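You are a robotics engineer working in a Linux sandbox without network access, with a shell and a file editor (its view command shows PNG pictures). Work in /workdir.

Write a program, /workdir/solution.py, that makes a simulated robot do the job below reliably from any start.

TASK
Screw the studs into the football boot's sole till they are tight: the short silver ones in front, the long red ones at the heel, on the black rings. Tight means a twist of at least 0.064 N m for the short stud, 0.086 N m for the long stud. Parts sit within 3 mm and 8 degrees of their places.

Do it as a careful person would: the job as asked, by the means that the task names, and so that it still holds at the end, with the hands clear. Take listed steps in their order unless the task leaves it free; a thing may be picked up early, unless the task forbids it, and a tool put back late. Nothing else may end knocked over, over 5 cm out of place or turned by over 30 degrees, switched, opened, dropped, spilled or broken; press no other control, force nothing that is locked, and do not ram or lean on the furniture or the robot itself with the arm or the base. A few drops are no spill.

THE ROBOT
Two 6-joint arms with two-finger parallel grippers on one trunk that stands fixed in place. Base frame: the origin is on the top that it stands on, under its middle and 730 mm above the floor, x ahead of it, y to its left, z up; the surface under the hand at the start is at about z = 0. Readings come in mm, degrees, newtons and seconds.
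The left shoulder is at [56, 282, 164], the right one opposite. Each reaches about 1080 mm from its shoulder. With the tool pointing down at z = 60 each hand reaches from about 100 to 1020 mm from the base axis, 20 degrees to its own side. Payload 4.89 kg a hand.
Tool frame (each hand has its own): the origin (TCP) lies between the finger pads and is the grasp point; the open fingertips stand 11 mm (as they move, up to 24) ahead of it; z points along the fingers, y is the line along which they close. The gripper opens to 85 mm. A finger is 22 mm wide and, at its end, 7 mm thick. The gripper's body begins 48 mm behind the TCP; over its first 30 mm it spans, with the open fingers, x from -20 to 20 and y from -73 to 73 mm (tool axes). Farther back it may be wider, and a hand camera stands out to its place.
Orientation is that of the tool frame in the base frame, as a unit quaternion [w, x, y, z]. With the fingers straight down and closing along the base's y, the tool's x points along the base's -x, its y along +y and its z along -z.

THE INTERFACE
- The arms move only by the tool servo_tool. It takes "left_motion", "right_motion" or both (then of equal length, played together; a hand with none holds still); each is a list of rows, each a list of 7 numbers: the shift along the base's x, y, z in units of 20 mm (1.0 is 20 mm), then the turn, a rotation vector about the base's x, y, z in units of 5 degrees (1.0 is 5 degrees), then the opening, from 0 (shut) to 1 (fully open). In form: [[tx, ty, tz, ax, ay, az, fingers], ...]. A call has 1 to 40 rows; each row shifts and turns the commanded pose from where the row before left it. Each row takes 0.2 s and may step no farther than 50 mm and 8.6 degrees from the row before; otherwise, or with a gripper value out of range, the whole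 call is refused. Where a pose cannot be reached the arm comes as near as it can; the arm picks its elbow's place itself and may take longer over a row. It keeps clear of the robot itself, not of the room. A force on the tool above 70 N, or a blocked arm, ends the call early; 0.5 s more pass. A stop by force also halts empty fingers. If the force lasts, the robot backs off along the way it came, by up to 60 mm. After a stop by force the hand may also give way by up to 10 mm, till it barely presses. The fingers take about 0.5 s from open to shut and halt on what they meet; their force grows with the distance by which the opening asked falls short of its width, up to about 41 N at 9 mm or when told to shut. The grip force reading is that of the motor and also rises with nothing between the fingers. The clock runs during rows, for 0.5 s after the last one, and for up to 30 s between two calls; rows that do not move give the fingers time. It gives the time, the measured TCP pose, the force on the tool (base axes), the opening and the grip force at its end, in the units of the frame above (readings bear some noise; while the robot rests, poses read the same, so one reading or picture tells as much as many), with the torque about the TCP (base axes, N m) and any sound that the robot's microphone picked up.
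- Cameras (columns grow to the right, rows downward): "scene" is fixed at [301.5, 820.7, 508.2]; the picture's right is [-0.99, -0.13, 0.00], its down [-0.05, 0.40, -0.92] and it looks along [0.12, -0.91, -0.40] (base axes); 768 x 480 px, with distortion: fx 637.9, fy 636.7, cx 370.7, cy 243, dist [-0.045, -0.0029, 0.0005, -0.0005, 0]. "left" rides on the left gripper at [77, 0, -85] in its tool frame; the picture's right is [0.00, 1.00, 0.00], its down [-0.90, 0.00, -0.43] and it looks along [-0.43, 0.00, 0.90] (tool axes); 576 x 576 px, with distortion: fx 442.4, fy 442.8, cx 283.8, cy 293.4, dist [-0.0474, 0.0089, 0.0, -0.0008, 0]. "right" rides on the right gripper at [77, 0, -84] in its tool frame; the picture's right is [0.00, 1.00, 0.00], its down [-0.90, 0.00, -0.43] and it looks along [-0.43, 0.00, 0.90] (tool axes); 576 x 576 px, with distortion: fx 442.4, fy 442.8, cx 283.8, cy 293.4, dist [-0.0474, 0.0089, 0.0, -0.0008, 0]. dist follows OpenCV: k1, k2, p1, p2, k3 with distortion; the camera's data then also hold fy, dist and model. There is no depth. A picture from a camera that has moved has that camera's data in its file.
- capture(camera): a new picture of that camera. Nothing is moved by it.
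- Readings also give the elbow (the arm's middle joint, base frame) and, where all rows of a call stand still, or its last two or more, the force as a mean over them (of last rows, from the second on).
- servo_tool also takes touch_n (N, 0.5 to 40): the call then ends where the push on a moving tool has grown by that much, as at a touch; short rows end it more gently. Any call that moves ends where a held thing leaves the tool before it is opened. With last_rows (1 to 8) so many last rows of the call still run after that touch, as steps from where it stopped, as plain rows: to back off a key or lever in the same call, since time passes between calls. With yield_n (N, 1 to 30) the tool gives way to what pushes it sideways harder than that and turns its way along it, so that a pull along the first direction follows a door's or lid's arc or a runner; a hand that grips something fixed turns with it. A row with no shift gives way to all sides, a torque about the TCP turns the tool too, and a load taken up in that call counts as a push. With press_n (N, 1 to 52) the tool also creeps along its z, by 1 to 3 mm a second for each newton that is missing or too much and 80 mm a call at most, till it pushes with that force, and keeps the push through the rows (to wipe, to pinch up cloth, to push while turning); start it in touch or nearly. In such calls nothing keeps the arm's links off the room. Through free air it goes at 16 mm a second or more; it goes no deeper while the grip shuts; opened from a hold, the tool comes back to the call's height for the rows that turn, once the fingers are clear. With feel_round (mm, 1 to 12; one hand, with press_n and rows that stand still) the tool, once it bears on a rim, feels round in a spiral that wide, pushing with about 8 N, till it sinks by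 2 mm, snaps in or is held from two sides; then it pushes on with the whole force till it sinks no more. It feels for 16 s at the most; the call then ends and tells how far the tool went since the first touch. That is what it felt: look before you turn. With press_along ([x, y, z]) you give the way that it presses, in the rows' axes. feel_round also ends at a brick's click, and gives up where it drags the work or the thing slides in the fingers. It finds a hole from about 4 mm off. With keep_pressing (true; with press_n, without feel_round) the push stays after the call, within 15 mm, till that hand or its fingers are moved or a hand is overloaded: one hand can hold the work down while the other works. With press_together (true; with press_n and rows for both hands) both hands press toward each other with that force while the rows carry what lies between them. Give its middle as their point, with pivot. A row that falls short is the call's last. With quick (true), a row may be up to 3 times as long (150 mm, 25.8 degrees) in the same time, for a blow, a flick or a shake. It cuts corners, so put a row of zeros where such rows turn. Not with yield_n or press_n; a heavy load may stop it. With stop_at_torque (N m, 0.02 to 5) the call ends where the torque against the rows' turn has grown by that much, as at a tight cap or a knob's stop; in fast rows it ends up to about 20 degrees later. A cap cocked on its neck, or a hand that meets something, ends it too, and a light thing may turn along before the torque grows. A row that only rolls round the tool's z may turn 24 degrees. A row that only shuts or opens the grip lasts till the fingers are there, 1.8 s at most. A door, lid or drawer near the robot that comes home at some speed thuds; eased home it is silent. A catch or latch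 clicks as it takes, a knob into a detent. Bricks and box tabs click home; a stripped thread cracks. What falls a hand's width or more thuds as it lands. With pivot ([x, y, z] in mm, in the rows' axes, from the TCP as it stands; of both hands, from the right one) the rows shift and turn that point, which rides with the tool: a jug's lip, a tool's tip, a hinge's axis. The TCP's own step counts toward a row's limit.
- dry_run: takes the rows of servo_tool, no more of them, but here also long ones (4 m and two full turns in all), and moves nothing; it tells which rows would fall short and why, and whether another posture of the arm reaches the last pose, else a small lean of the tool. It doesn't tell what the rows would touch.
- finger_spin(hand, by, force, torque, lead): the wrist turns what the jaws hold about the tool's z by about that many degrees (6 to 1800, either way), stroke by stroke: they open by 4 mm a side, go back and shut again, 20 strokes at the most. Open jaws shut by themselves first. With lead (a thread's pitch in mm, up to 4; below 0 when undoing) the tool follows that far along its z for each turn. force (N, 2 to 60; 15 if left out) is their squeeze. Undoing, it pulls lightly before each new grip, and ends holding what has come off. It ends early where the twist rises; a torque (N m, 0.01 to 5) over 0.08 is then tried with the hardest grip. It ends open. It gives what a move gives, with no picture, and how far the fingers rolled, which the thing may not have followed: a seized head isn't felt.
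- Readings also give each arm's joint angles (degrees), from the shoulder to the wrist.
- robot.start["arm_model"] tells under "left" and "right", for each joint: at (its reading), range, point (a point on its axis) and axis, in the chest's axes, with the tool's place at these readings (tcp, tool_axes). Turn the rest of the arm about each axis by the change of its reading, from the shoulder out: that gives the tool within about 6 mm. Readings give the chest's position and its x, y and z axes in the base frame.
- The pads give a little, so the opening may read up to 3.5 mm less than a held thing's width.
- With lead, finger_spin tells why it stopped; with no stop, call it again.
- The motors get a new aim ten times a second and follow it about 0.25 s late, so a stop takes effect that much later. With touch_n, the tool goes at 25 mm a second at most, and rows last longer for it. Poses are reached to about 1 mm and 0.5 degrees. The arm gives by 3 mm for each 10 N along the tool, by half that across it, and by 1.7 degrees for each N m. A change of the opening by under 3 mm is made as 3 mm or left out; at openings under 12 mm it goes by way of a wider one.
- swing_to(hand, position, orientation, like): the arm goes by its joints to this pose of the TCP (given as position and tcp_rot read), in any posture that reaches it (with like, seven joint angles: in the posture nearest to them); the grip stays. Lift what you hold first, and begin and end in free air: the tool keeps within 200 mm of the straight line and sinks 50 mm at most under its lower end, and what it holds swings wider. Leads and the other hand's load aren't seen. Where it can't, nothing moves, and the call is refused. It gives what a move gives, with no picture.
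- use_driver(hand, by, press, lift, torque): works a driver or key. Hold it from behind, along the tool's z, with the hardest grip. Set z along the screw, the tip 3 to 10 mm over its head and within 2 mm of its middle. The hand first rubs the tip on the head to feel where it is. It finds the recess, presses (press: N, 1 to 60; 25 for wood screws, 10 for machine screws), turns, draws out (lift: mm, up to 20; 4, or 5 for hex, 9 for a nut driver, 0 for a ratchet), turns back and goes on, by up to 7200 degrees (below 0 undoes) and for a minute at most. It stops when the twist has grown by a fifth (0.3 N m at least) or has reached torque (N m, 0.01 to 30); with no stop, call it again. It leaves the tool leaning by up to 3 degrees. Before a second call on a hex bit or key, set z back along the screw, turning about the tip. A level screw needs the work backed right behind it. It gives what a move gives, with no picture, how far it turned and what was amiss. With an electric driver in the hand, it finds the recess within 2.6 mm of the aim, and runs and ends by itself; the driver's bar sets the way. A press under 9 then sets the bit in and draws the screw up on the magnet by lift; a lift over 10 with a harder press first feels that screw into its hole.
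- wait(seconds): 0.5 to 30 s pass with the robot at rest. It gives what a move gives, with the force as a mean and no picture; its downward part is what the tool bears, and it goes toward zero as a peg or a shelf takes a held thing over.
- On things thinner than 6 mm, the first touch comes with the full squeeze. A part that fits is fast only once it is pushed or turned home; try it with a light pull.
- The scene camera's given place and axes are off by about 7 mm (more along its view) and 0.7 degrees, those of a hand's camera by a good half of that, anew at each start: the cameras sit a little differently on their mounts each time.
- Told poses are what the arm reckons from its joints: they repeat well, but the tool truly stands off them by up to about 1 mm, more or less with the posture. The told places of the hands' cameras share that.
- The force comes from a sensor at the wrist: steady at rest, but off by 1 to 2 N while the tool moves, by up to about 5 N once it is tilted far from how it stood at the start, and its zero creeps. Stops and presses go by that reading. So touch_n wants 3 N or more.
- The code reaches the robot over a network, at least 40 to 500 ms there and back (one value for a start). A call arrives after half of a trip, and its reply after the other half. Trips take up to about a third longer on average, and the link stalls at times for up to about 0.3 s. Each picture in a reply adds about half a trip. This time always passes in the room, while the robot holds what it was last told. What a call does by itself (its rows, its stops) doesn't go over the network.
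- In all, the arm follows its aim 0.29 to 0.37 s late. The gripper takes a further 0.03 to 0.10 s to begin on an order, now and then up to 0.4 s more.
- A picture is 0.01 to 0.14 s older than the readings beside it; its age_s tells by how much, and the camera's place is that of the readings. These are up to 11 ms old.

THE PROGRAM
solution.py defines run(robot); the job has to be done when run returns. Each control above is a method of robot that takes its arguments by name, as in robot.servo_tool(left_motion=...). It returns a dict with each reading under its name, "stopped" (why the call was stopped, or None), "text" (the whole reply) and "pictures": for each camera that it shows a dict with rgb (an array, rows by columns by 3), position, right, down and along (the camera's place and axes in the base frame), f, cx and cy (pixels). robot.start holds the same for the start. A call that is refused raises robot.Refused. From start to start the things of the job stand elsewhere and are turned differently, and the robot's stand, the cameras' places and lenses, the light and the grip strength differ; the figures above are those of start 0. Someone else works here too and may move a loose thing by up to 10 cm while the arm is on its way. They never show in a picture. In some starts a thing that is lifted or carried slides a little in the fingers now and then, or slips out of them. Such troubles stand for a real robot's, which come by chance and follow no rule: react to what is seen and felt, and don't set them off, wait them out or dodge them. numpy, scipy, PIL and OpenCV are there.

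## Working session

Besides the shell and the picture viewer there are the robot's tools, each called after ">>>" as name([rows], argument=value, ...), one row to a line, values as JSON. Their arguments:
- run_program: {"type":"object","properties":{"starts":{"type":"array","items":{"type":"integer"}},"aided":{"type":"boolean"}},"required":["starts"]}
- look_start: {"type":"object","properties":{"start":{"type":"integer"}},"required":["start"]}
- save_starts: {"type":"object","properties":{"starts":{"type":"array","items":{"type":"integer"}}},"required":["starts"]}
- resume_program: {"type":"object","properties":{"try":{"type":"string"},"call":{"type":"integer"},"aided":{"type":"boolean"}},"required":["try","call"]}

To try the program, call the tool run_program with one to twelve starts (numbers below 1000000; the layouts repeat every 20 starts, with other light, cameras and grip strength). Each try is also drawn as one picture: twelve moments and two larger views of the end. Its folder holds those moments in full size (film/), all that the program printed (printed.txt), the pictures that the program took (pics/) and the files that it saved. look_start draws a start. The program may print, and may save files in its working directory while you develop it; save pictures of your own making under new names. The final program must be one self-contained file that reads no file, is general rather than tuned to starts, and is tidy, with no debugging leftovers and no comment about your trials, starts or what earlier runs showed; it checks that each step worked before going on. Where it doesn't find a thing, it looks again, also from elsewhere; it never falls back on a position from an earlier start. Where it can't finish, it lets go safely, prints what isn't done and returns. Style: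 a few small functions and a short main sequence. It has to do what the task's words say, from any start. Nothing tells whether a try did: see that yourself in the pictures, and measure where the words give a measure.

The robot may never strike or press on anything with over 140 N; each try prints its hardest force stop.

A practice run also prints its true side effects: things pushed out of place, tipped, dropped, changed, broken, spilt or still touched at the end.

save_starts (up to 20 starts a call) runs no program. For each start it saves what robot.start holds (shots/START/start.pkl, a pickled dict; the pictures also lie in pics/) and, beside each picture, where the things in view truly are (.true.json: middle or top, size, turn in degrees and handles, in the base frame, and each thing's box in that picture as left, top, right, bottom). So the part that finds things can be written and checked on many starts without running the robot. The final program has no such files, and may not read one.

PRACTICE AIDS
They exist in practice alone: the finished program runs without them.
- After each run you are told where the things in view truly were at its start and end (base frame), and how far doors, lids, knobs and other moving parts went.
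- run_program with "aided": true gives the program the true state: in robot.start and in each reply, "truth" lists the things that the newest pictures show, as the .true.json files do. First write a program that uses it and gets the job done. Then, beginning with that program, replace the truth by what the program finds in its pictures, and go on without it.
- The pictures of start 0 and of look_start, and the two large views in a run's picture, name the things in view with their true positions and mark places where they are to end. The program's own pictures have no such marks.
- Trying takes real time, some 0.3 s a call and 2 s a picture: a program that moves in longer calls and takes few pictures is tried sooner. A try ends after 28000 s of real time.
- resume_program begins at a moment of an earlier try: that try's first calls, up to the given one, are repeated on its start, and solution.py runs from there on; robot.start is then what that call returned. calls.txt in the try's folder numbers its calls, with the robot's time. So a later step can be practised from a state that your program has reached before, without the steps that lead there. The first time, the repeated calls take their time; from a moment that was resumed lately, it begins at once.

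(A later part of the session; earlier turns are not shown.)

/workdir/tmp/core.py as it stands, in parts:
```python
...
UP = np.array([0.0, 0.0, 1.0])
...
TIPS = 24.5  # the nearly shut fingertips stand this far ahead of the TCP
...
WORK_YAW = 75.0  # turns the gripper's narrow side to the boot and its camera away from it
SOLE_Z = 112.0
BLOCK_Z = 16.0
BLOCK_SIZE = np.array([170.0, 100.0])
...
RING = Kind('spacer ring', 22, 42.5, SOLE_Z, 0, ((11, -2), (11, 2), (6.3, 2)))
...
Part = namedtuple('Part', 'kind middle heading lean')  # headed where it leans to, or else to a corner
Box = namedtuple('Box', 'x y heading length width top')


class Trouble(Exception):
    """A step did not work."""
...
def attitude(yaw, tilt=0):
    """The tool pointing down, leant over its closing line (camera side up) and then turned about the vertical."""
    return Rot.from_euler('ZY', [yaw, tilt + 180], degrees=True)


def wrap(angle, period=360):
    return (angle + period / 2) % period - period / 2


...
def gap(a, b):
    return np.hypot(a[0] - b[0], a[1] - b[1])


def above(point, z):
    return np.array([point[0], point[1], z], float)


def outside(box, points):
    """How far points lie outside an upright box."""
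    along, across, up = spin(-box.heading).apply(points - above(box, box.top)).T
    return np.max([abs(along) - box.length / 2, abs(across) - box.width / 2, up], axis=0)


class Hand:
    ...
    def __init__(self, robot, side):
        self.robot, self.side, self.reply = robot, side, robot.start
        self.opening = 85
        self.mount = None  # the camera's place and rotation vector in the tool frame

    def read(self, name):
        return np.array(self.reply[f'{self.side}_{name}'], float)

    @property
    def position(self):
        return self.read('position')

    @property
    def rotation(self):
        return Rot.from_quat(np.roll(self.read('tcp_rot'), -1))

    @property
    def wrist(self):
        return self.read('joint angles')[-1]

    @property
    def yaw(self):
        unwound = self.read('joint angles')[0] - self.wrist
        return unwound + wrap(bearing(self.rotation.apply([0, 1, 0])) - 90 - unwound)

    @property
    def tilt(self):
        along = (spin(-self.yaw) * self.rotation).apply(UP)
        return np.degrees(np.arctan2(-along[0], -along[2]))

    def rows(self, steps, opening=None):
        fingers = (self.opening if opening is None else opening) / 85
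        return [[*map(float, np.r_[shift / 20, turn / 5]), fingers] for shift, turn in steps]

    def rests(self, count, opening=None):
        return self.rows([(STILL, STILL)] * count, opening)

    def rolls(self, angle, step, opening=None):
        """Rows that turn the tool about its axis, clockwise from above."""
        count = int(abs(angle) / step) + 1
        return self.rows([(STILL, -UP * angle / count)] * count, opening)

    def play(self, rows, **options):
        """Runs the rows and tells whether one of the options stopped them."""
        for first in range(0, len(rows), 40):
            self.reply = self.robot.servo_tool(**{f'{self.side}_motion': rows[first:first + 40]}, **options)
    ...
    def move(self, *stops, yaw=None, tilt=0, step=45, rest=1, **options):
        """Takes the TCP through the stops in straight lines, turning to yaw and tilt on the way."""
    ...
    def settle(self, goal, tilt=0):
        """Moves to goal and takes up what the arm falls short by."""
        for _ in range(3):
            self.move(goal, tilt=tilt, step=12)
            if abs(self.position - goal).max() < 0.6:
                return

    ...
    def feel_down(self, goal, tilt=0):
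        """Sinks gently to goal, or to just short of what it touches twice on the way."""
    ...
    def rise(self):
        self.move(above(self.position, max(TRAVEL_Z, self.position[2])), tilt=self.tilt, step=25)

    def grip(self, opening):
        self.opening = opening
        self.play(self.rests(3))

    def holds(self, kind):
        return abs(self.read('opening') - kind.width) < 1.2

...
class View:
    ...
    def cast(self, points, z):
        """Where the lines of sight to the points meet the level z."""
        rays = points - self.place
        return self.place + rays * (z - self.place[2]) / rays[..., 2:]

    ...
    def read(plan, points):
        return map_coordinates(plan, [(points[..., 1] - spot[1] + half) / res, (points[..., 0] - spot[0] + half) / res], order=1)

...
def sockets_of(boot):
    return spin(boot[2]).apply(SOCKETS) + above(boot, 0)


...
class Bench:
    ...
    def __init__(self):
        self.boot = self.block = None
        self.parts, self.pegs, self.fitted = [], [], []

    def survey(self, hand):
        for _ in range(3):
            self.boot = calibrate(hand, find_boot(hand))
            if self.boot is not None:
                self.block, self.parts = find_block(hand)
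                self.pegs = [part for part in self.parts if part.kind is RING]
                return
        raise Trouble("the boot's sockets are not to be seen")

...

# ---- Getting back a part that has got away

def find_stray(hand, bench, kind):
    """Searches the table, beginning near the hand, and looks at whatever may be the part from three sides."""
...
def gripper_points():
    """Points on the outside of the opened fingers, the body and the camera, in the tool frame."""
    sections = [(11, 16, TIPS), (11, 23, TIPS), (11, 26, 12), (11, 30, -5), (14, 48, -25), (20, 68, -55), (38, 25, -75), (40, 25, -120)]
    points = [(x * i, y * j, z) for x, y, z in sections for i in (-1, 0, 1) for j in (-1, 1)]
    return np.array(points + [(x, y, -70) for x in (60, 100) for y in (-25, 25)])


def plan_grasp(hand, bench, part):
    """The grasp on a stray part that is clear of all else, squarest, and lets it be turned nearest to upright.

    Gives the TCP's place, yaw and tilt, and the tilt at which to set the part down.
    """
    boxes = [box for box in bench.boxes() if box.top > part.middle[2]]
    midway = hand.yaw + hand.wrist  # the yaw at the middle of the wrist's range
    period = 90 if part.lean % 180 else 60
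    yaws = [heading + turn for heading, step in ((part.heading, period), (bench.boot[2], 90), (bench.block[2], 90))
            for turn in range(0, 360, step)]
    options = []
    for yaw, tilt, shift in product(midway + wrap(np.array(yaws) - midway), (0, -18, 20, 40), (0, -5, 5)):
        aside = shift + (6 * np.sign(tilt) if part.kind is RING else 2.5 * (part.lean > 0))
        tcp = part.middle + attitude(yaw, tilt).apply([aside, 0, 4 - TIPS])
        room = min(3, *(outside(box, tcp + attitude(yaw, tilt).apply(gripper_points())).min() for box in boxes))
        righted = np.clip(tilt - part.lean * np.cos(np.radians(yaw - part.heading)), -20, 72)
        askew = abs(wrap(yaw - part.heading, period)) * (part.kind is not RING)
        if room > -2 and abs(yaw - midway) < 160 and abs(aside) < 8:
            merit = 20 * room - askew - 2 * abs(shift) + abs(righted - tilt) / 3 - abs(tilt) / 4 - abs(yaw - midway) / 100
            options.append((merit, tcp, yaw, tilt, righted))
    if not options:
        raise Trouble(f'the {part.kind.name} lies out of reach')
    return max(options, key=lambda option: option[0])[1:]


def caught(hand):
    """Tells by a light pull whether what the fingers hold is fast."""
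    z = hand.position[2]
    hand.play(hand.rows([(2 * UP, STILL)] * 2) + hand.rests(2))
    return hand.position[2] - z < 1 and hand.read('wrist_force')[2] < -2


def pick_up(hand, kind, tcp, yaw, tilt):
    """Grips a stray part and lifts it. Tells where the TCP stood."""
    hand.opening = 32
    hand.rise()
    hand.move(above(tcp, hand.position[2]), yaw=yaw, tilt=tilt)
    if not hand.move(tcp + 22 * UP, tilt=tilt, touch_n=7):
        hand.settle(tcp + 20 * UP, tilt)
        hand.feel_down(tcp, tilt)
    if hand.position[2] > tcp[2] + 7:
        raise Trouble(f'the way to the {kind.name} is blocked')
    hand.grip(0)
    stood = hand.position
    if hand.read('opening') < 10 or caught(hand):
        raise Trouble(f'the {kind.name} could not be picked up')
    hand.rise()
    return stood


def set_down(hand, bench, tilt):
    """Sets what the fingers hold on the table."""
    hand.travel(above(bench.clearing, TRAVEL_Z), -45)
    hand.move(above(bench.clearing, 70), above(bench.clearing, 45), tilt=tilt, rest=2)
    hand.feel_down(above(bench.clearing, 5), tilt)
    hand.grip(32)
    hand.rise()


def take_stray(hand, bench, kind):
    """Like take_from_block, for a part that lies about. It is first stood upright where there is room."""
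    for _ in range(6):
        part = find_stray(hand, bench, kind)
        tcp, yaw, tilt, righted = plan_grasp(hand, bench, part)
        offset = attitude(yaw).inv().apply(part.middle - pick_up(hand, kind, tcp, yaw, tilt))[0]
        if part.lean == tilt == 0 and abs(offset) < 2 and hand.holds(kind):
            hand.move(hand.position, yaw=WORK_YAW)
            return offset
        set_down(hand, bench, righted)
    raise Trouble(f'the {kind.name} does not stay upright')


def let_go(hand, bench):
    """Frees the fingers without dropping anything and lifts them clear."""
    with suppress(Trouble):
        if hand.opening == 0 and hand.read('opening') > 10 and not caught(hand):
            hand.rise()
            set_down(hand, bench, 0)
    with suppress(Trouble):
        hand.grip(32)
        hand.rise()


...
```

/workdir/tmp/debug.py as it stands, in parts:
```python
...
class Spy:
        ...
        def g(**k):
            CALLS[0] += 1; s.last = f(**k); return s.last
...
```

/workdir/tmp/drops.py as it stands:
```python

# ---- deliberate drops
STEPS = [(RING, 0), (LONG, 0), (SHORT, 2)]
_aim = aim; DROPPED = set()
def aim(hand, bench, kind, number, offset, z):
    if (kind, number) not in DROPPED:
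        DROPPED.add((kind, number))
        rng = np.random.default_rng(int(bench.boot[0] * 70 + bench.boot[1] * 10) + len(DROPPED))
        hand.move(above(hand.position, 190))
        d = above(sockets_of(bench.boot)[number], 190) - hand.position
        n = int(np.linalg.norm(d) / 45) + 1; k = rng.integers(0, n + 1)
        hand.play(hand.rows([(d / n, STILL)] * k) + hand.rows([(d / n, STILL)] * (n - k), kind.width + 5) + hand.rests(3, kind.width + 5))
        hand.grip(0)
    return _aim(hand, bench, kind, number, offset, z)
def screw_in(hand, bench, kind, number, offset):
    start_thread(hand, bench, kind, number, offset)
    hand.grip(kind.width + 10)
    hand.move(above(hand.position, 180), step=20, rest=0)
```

```bash
cd /workdir/tmp && python - <<'EOF'
s = open('core.py').read()
def rep(a, b):
    global s
    assert s.count(a) == 1, (s.count(a), a)
    s = s.replace(a, b)
rep("self.parts, self.pegs, self.fitted = [], [], []", "self.parts, self.fitted, self.failed_grasps = [], [], []")
rep("                self.pegs = [part for part in self.parts if part.kind is RING]\n", "")
i = s.index('    @property\n    def clearing'); j = s.index('# ---- Getting back')
s = s[:i] + '''    @property
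    def clearing(self):
        """A place beside the block with room for the hand all round."""
        return np.array([390, self.block[1] - 260, 0])

    def platforms(self):
        """The sole, the block, the cradle's plate and the table."""
        return [Box(*self.boot, 274, 104, SOLE_Z), Box(*self.block, *BLOCK_SIZE, BLOCK_Z), Box(*self.boot, 280, 120, 12), Box(0, 0, 0, 3000, 3000, 0)]

    def bounds(self):
        """The room left to the leaflet behind the work, to the trunk and to the arm's own foot."""
        behind = max(self.boot[0], self.block[0]) + 170
        return [Box(behind + 500, 0, 0, 1000, 620, 300), Box(0, 0, 0, 140, 2000, 300), Box(60, -420, 0, 380, 380, 300)]

    def obstacles(self):
        standing = [Box(*part.middle[:2], 0, 20, 20, 36) for part in self.parts]
        fitted = [Box(*sockets_of(self.boot)[n, :2], 0, 18, 18, 138) for kind, n in self.fitted if kind is not RING]
        return self.platforms() + self.bounds() + standing + fitted

    def stray_at(self, view, speck, kind):
        """The true place of a speck that may lie higher than the table. None if it belongs there or is out of bounds."""
        spots = [(view.cast(speck, box.top + 8), box) for box in self.platforms()]
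        spot = next(spot for spot, box in spots if outside(box, spot - 9 * UP) < 0)
        known = [part.middle for part in self.parts] + [sockets_of(self.boot)[n] for k, n in self.fitted if k is kind]
        if all(outside(box, spot) > 55 for box in self.bounds()) and all(np.linalg.norm(spot - k) > 16 for k in known):
            return spot
        return None


''' + s[j:]
i = s.index('def plan_grasp'); j = s.index('def caught')
s = s[:i] + '''def plan_grasp(hand, bench, part):
    """The clearest, squarest grasp on a stray part that has not failed and lets it be turned toward upright."""
    midway = hand.yaw + hand.wrist  # the yaw at the middle of the wrist's range
    period = 90 if part.lean % 180 else 60
    yaws = np.concatenate([part.heading + np.arange(0, 360, period), *(box.heading + np.arange(0, 360, 90) for box in bench.platforms()[:2])])
    points, obstacles, options = gripper_points(), bench.obstacles(), []
    for yaw, tilt, shift in product(midway + wrap(yaws - midway), (0, -18, 20, 40), (0, -5, 5)):
        aside = shift + (6 * np.sign(tilt) if part.kind is RING else 2.5 * (part.lean > 0))
        tcp = part.middle + attitude(yaw, tilt).apply([aside, 0, 4 - TIPS])
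        room = min(3, *(outside(box, tcp + attitude(yaw, tilt).apply(points) + (leeway(part.kind) + 2) * UP).min() for box in obstacles))
        ends = [tilt + (lean - part.lean) * np.cos(np.radians(yaw - part.heading)) for lean in (0, 90, part.lean)]
        righted = next(end for end in ends if -21 < end < 73)
        askew = abs(wrap(yaw - part.heading, period)) * (part.kind is not RING)
        failed = any(gap(tcp, g.tcp) < 15 and abs(wrap(yaw - g.yaw, 180)) < 25 for g in bench.failed_grasps)
        if room > -2 and abs(yaw - midway) < 160 and abs(aside) < 8:
            merit = 20 * room + abs(righted - tilt) / 3 - abs(tilt) / 4 - askew - 2 * abs(shift) - 100 * failed
            options.append((merit - abs(yaw - midway) / 100, Grasp(tcp, yaw, tilt, righted)))
    if not options:
        raise Trouble(f'the {part.kind.name} lies out of reach')
    return max(options, key=lambda option: option[0])[1]


''' + s[j:]
rep('''def plan_grasp(''', '''def leeway(kind):
    """By how much the fingers may stay above a grasp's height: at a ring they are sent down till they touch."""
    return 6 if kind is RING else 2.5


def plan_grasp(''')
i = s.index('def pick_up'); j = s.index('def set_down')
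s = s[:i] + '''def pick_up(hand, kind, grasp):
    """Grips a stray part and tells whether that worked."""
    hand.opening = 32
    hand.rise()
    hand.move(above(grasp.tcp, hand.position[2]), yaw=grasp.yaw, tilt=grasp.tilt)
    if not hand.move(grasp.tcp + 22 * UP, tilt=grasp.tilt, touch_n=7):
        hand.settle(grasp.tcp + 20 * UP, grasp.tilt)
        hand.feel_down(grasp.tcp, grasp.tilt)
    if hand.position[2] > grasp.tcp[2] + leeway(kind):
        return False
    hand.grip(0)
    return hand.read('opening') > 10 and not caught(hand)


''' + s[j:]
i = s.index('def take_stray'); j = s.index('def let_go')
s = s[:i] + '''def take_stray(hand, bench, kind):
    """Like take_from_block, for a part that lies about. It is first stood upright where there is room."""
    for _ in range(6):
        part = find_stray(hand, bench, kind)
        grasp = plan_grasp(hand, bench, part)
        if not pick_up(hand, kind, grasp):
            bench.failed_grasps.append(grasp)
            let_go(hand, bench)
            continue
        offset = attitude(grasp.yaw).inv().apply(part.middle - hand.position)[0]
        hand.rise()
        if part.lean == grasp.tilt == 0 and abs(offset) < 2 and hand.holds(kind):
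            hand.move(hand.position, yaw=WORK_YAW)
            return offset
        set_down(hand, bench, grasp.righted)
    raise Trouble(f'the {kind.name} could not be taken up again')


''' + s[j:]
rep("Box = namedtuple('Box', 'x y heading length width top')\n", "Box = namedtuple('Box', 'x y heading length width top')\nGrasp = namedtuple('Grasp', 'tcp yaw tilt righted')  # righted: the tilt at which to set the part down again\n")
open('core.py', 'w').write(s)
EOF
cd .. && cat tmp/core.py tmp/debug.py tmp/drops.py > solution.py && python -c "import solution" && rm -f verbose.txt; wc -l tmp/core.py
```

```text
786 tmp/core.py
```

>>> run_program(starts=[113,115,116,117,118,119,106,107], aided=true)

```text
start 113: the program ran to its end; ended at 673 s after 297 calls; force stops 0; side effects: none; picture: runs/022_start113/film.png
truly, at the start (base frame, mm): boot cradle middle [409.0, 211.0, 58.0], turned 73.0 degrees; spacer ring middle [321.0, -166.0, 26.0], turned -90.0 degrees; spacer ring middle [369.0, -166.0, 26.0], turned -90.0 degrees; short stud middle [321.0, -36.0, 20.0], turned -90.0 degrees; short stud middle [369.0, -36.0, 20.0], turned -90.0 degrees; short stud middle [321.0, -80.0, 20.0], turned -90.0 degrees; short stud middle [369.0, -80.0, 20.0], turned -90.0 degrees; long stud middle [321.0, -124.0, 22.0], turned -90.0 degrees; long stud middle [369.0, -124.0, 22.0], turned -90.0 degrees; boot stud leaflet middle [695.0, 33.0, 133.0], turned -98.0 degrees; pink t-shirt middle [699.0, 463.0, 46.0], its own corners (two of the hem, then the upper outer ends) [[797.0, 421.0, 2.0], [765.0, 439.0, 2.0], [796.0, 503.0, 31.0], [794.0, 489.0, 4.0]], the middle of its top edge [640.0, 485.0, 79.0], 12% lying open; stud block middle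 [345.0, -100.0, 14.0], turned -90.0 degrees
truly, at the end (base frame, mm): boot cradle middle [409.0, 210.0, 58.0], turned 73.0 degrees; spacer ring middle [361.0, 126.0, 114.0], turned -15.0 degrees; spacer ring middle [369.0, -166.0, 26.0], turned -90.0 degrees; short stud middle [321.0, -36.0, 20.0], turned -90.0 degrees; short stud middle [388.0, 240.0, 121.0], turned 39.0 degrees; short stud middle [321.0, -80.0, 20.0], turned -90.0 degrees; short stud middle [369.0, -80.0, 20.0], turned -90.0 degrees; long stud middle [321.0, -124.0, 22.0], turned -90.0 degrees; long stud middle [361.0, 127.0, 127.0], turned -147.0 degrees; boot stud leaflet middle [695.0, 33.0, 133.0], turned -98.0 degrees; stud block middle [345.0, -100.0, 14.0], turned -90.0 degrees; pink t-shirt middle [699.0, 463.0, 46.0], its own corners (two of the hem, then the upper outer ends) [[797.0, 421.0, 2.0], [765.0, 439.0, 2.0], [796.0, 503.0, 31.0], [794.0, 489.0, 4.0]], the middle of its top edge [640.0, 485.0, 79.0], 12% lying open
Socket 1: the spacer ring slipped out of the fingers
Socket 1: the long stud slipped out of the fingers
Socket 3: the short stud slipped out of the fingers

start 115: the program ran to its end; ended at 594 s after 302 calls; force stops 0; side effects: none; picture: runs/022_start115/film.png
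truly, at the start (base frame, mm): boot cradle middle [256.0, 76.0, 58.0], turned -3.0 degrees; spacer ring middle [221.0, -216.0, 26.0], turned -90.0 degrees; spacer ring middle [269.0, -216.0, 26.0], turned -90.0 degrees; short stud middle [221.0, -86.0, 20.0], turned -90.0 degrees; short stud middle [269.0, -86.0, 20.0], turned -90.0 degrees; short stud middle [221.0, -130.0, 20.0], turned -90.0 degrees; short stud middle [269.0, -130.0, 20.0], turned -90.0 degrees; long stud middle [221.0, -174.0, 22.0], turned -90.0 degrees; long stud middle [269.0, -174.0, 22.0], turned -90.0 degrees; boot stud leaflet middle [548.0, -35.0, 133.0], turned -101.0 degrees; stud block middle [245.0, -150.0, 14.0], turned -90.0 degrees
truly, at the end (base frame, mm): boot cradle middle [256.0, 76.0, 58.0], turned -3.0 degrees; spacer ring middle [163.0, 103.0, 114.0], turned 49.0 degrees; spacer ring middle [269.0, -216.0, 26.0], turned -90.0 degrees; short stud middle [221.0, -86.0, 20.0], turned -90.0 degrees; short stud middle [269.0, -86.0, 20.0], turned -90.0 degrees; short stud middle [279.0, 103.0, 121.0], turned 159.0 degrees; short stud middle [269.0, -130.0, 20.0], turned -90.0 degrees; long stud middle [79.0, -26.0, 8.0], turned -179.0 degrees; long stud middle [269.0, -174.0, 22.0], turned -90.0 degrees; boot stud leaflet middle [548.0, -35.0, 133.0], turned -101.0 degrees; stud block middle [245.0, -150.0, 14.0], turned -90.0 degrees
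Socket 1: the spacer ring slipped out of the fingers
Socket 1: the long stud slipped out of the fingers
Socket 1: the long stud is not to be seen
Socket 1: the long stud is not to be seen
Socket 1: the long stud is not to be seen
Socket 3: the short stud slipped out of the fingers
Not done: the long stud of socket 1

start 116: the program ran to its end; ended at 600 s after 271 calls; force stops 0; side effects: none; picture: runs/022_start116/film.png
truly, at the start (base frame, mm): boot cradle middle [370.0, 110.0, 58.0], turned 112.0 degrees; spacer ring middle [321.0, -216.0, 26.0], turned -90.0 degrees; spacer ring middle [369.0, -216.0, 26.0], turned -90.0 degrees; short stud middle [321.0, -86.0, 20.0], turned -90.0 degrees; short stud middle [369.0, -86.0, 20.0], turned -90.0 degrees; short stud middle [321.0, -130.0, 20.0], turned -90.0 degrees; short stud middle [369.0, -130.0, 20.0], turned -90.0 degrees; long stud middle [321.0, -174.0, 22.0], turned -90.0 degrees; long stud middle [369.0, -174.0, 22.0], turned -90.0 degrees; boot stud leaflet middle [662.0, -28.0, 133.0], turned -91.0 degrees; stud block middle [345.0, -150.0, 14.0], turned -90.0 degrees
truly, at the end (base frame, mm): boot cradle middle [370.0, 110.0, 58.0], turned 112.0 degrees; spacer ring middle [384.0, 14.0, 114.0], turned 9.0 degrees; spacer ring middle [369.0, -216.0, 26.0], turned -90.0 degrees; short stud middle [321.0, -86.0, 20.0], turned -88.0 degrees; short stud middle [335.0, 119.0, 121.0], turned -84.0 degrees; short stud middle [321.0, -130.0, 20.0], turned -90.0 degrees; short stud middle [369.0, -130.0, 20.0], turned -90.0 degrees; long stud middle [321.0, -174.0, 22.0], turned -90.0 degrees; long stud middle [384.0, 14.0, 127.0], turned -157.0 degrees; stud block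 middle [345.0, -149.0, 14.0], turned -90.0 degrees; boot stud leaflet middle [662.0, -28.0, 133.0], turned -91.0 degrees
Socket 1: the spacer ring slipped out of the fingers
Socket 1: the long stud slipped out of the fingers
Socket 3: the short stud slipped out of the fingers

start 117: the program ran to its end; ended at 557 s after 296 calls; force stops 0; side effects: none; picture: runs/022_start117/film.png
truly, at the start (base frame, mm): boot cradle middle [306.0, 270.0, 58.0], turned -115.0 degrees; spacer ring middle [271.0, -166.0, 26.0], turned -90.0 degrees; spacer ring middle [319.0, -166.0, 26.0], turned -90.0 degrees; short stud middle [271.0, -36.0, 20.0], turned -90.0 degrees; short stud middle [319.0, -36.0, 20.0], turned -90.0 degrees; short stud middle [271.0, -80.0, 20.0], turned -90.0 degrees; short stud middle [319.0, -80.0, 20.0], turned -90.0 degrees; long stud middle [271.0, -124.0, 22.0], turned -90.0 degrees; long stud middle [319.0, -124.0, 22.0], turned -90.0 degrees; pink t-shirt middle [649.0, 464.0, 46.0], its own corners (two of the hem, then the upper outer ends) [[747.0, 421.0, 2.0], [715.0, 440.0, 2.0], [745.0, 503.0, 31.0], [744.0, 490.0, 4.0]], the middle of its top edge [590.0, 485.0, 79.0], 12% lying open; boot stud leaflet middle [623.0, 53.0, 133.0], turned -73.0 degrees; stud block middle [295.0, -100.0, 14.0], turned -90.0 degrees
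truly, at the end (base frame, mm): boot cradle middle [306.0, 270.0, 58.0], turned -115.0 degrees; spacer ring middle [367.0, 345.0, 114.0], turned -77.0 degrees; spacer ring middle [319.0, -166.0, 26.0], turned -90.0 degrees; short stud middle [271.0, -36.0, 20.0], turned -90.0 degrees; short stud middle [319.0, -36.0, 20.0], turned -90.0 degrees; short stud middle [271.0, -80.0, 20.0], turned -90.0 degrees; short stud middle [319.0, -80.0, 20.0], turned -90.0 degrees; long stud middle [344.0, 180.0, 8.0], turned 9.0 degrees; long stud middle [319.0, -124.0, 22.0], turned -90.0 degrees; pink t-shirt middle [649.0, 464.0, 46.0], its own corners (two of the hem, then the upper outer ends) [[747.0, 421.0, 2.0], [715.0, 440.0, 2.0], [745.0, 503.0, 31.0], [744.0, 490.0, 4.0]], the middle of its top edge [590.0, 485.0, 79.0], 12% lying open; boot stud leaflet middle [623.0, 53.0, 133.0], turned -73.0 degrees
Socket 1: the spacer ring slipped out of the fingers
Socket 1: the long stud slipped out of the fingers
Socket 1: the long stud is not to be seen
Socket 1: the long stud is not to be seen
Socket 1: the long stud is not to be seen
Socket 3: stopped in row 1 (right hand): the arm was blocked (arm near the robot's body); the commanded pose is now the measured one
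Socket 3: the short stud is not to be seen
Socket 3: the short stud is not to be seen
Socket 3: the short stud is not to be seen
Not done: the long stud of socket 1
Not done: the short stud of socket 3

start 118: the program ran to its end; ended at 1436 s after 639 calls; force stops 0; side effects: none; picture: runs/022_start118/film.png
truly, at the start (base frame, mm): boot cradle middle [237.0, 183.0, 58.0], turned -13.0 degrees; spacer ring middle [265.0, -165.0, 26.0], turned -90.0 degrees; spacer ring middle [313.0, -165.0, 26.0], turned -90.0 degrees; short stud middle [264.0, -35.0, 20.0], turned -90.0 degrees; short stud middle [312.0, -35.0, 20.0], turned -90.0 degrees; short stud middle [264.0, -79.0, 20.0], turned -90.0 degrees; short stud middle [312.0, -79.0, 20.0], turned -90.0 degrees; long stud middle [264.0, -123.0, 22.0], turned -90.0 degrees; long stud middle [312.0, -123.0, 22.0], turned -90.0 degrees; boot stud leaflet middle [559.0, 75.0, 133.0], turned -97.0 degrees; pink t-shirt middle [649.0, 464.0, 46.0], its own corners (two of the hem, then the upper outer ends) [[747.0, 421.0, 2.0], [715.0, 440.0, 2.0], [745.0, 503.0, 31.0], [744.0, 490.0, 4.0]], the middle of its top edge [590.0, 485.0, 79.0], 12% lying open
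truly, at the end (base frame, mm): 
Socket 1: the spacer ring slipped out of the fingers
Socket 1: stopped in row 14 (right hand): the held thing left the tool; the commanded pose is now the measured one
Socket 1: the spacer ring is not to be seen
Socket 1: the spacer ring is not to be seen
Socket 3: the short stud slipped out of the fingers
Socket 3: the short stud could not be taken up again
Socket 3: the short stud could not be taken up again
Socket 3: the short stud could not be taken up again
Not done: the spacer ring of socket 1
Not done: the long stud of socket 1
Not done: the short stud of socket 3

start 119: the program ran to its end; ended at 1402 s after 556 calls; force stops 0; side effects: none; picture: runs/022_start119/film.png
truly, at the start (base frame, mm): boot cradle middle [287.0, 219.0, 58.0], turned -106.0 degrees; spacer ring middle [221.0, -166.0, 26.0], turned -90.0 degrees; spacer ring middle [269.0, -166.0, 26.0], turned -90.0 degrees; short stud middle [221.0, -36.0, 20.0], turned -90.0 degrees; short stud middle [269.0, -36.0, 20.0], turned -90.0 degrees; short stud middle [221.0, -80.0, 20.0], turned -90.0 degrees; short stud middle [269.0, -80.0, 20.0], turned -90.0 degrees; long stud middle [221.0, -124.0, 22.0], turned -90.0 degrees; long stud middle [269.0, -124.0, 22.0], turned -90.0 degrees; boot stud leaflet middle [545.0, 40.0, 133.0], turned -84.0 degrees; pink t-shirt middle [599.0, 464.0, 46.0], its own corners (two of the hem, then the upper outer ends) [[697.0, 421.0, 2.0], [665.0, 440.0, 2.0], [696.0, 503.0, 31.0], [694.0, 489.0, 4.0]], the middle of its top edge [540.0, 485.0, 79.0], 12% lying open
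truly, at the end (base frame, mm): boot cradle middle [287.0, 219.0, 58.0], turned -106.0 degrees; spacer ring middle [335.0, 303.0, 114.0], turned -89.0 degrees; spacer ring middle [270.0, -166.0, 26.0], turned -90.0 degrees; short stud middle [222.0, -36.0, 20.0], turned -90.0 degrees; short stud middle [222.0, -80.0, 20.0], turned -90.0 degrees; short stud middle [270.0, -80.0, 20.0], turned -90.0 degrees; long stud middle [270.0, -124.0, 22.0], turned -90.0 degrees; boot stud leaflet middle [545.0, 40.0, 133.0], turned -84.0 degrees
Socket 1: the spacer ring slipped out of the fingers
Socket 1: the long stud slipped out of the fingers
Socket 1: stopped in row 13 (right hand): the held thing left the tool; the commanded pose is now the measured one
Socket 1: the long stud could not be taken up again
Socket 1: the long stud could not be taken up again
Socket 3: the short stud slipped out of the fingers
Socket 3: the short stud is not to be seen
Socket 3: the short stud is not to be seen
Socket 3: the short stud is not to be seen
Not done: the long stud of socket 1
Not done: the short stud of socket 3

start 106: the program ran to its end; ended at 1014 s after 433 calls; force stops 0; side effects: none; picture: runs/022_start106/film.png
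truly, at the start (base frame, mm): boot cradle middle [320.0, 173.0, 58.0], turned -15.0 degrees; spacer ring middle [271.0, -216.0, 26.0], turned -90.0 degrees; spacer ring middle [319.0, -216.0, 26.0], turned -90.0 degrees; short stud middle [271.0, -86.0, 20.0], turned -90.0 degrees; short stud middle [319.0, -86.0, 20.0], turned -90.0 degrees; short stud middle [271.0, -130.0, 20.0], turned -90.0 degrees; short stud middle [319.0, -130.0, 20.0], turned -90.0 degrees; long stud middle [271.0, -174.0, 22.0], turned -90.0 degrees; long stud middle [319.0, -174.0, 22.0], turned -90.0 degrees; boot stud leaflet middle [598.0, -30.0, 133.0], turned -90.0 degrees; pink t-shirt middle [649.0, 414.0, 46.0], its own corners (two of the hem, then the upper outer ends) [[747.0, 371.0, 2.0], [715.0, 390.0, 2.0], [745.0, 453.0, 31.0], [744.0, 440.0, 4.0]], the middle of its top edge [590.0, 435.0, 79.0], 12% lying open; stud block middle [295.0, -150.0, 14.0], turned -90.0 degrees
truly, at the end (base frame, mm): boot cradle middle [320.0, 173.0, 58.0], turned -15.0 degrees; spacer ring middle [234.0, 219.0, 114.0], turned -110.0 degrees; spacer ring middle [324.0, -218.0, 26.0], turned -92.0 degrees; short stud middle [280.0, -84.0, 20.0], turned -116.0 degrees; short stud middle [329.0, -87.0, 20.0], turned -92.0 degrees; short stud middle [349.0, 195.0, 121.0], turned 98.0 degrees; short stud middle [328.0, -132.0, 20.0], turned -92.0 degrees; long stud middle [235.0, 219.0, 127.0], turned -72.0 degrees; long stud middle [326.0, -176.0, 22.0], turned -92.0 degrees; boot stud leaflet middle [598.0, -30.0, 133.0], turned -90.0 degrees; pink t-shirt middle [649.0, 414.0, 46.0], its own corners (two of the hem, then the upper outer ends) [[747.0, 371.0, 2.0], [715.0, 390.0, 2.0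], [745.0, 453.0, 31.0], [744.0, 440.0, 4.0]], the middle of its top edge [590.0, 435.0, 79.0], 12% lying open; stud block middle [302.0, -150.0, 14.0], turned -92.0 degrees
Socket 1: the spacer ring slipped out of the fingers
Socket 1: the long stud slipped out of the fingers
Socket 3: the short stud slipped out of the fingers
Socket 3: stopped in row 8 (right hand): the held thing left the tool; the commanded pose is now the measured one

start 107: the program ran to its end; ended at 590 s after 357 calls; force stops 0; side effects: none; picture: runs/022_start107/film.png
truly, at the start (base frame, mm): boot cradle middle [242.0, 233.0, 58.0], turned -149.0 degrees; spacer ring middle [259.0, -162.0, 26.0], turned -91.0 degrees; spacer ring middle [307.0, -163.0, 26.0], turned -91.0 degrees; short stud middle [261.0, -32.0, 20.0], turned -91.0 degrees; short stud middle [309.0, -33.0, 20.0], turned -91.0 degrees; short stud middle [260.0, -76.0, 20.0], turned -91.0 degrees; short stud middle [308.0, -77.0, 20.0], turned -91.0 degrees; long stud middle [260.0, -120.0, 22.0], turned -91.0 degrees; long stud middle [308.0, -121.0, 22.0], turned -91.0 degrees; boot stud leaflet middle [615.0, 63.0, 133.0], turned -83.0 degrees; pink t-shirt middle [649.0, 463.0, 46.0], its own corners (two of the hem, then the upper outer ends) [[747.0, 421.0, 2.0], [715.0, 440.0, 2.0], [746.0, 503.0, 31.0], [744.0, 489.0, 4.0]], the middle of its top edge [590.0, 485.0, 79.0], 12% lying open; stud block middle [284.0, -96.0, 14.0], turned -91.0 degrees
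truly, at the end (base frame, mm): boot cradle middle [242.0, 233.0, 58.0], turned -149.0 degrees; spacer ring middle [451.0, 8.0, 2.0], turned -160.0 degrees; spacer ring middle [307.0, -163.0, 26.0], turned -91.0 degrees; short stud middle [261.0, -32.0, 20.0], turned -91.0 degrees; short stud middle [309.0, -33.0, 20.0], turned -91.0 degrees; short stud middle [260.0, -76.0, 20.0], turned -91.0 degrees; short stud middle [308.0, -77.0, 20.0], turned -91.0 degrees; long stud middle [259.0, -120.0, 22.0], turned -91.0 degrees; long stud middle [308.0, -121.0, 22.0], turned -91.0 degrees
Socket 1: the spacer ring slipped out of the fingers
Socket 1: the spacer ring is not to be seen
Socket 1: the spacer ring is not to be seen
Socket 1: the spacer ring is not to be seen
Socket 3: the stud block is not to be seen
Socket 3: the short stud is not to be seen
Socket 3: the short stud is not to be seen
Socket 3: the short stud is not to be seen
Not done: the spacer ring of socket 1
Not done: the long stud of socket 1
Not done: the short stud of socket 3
```

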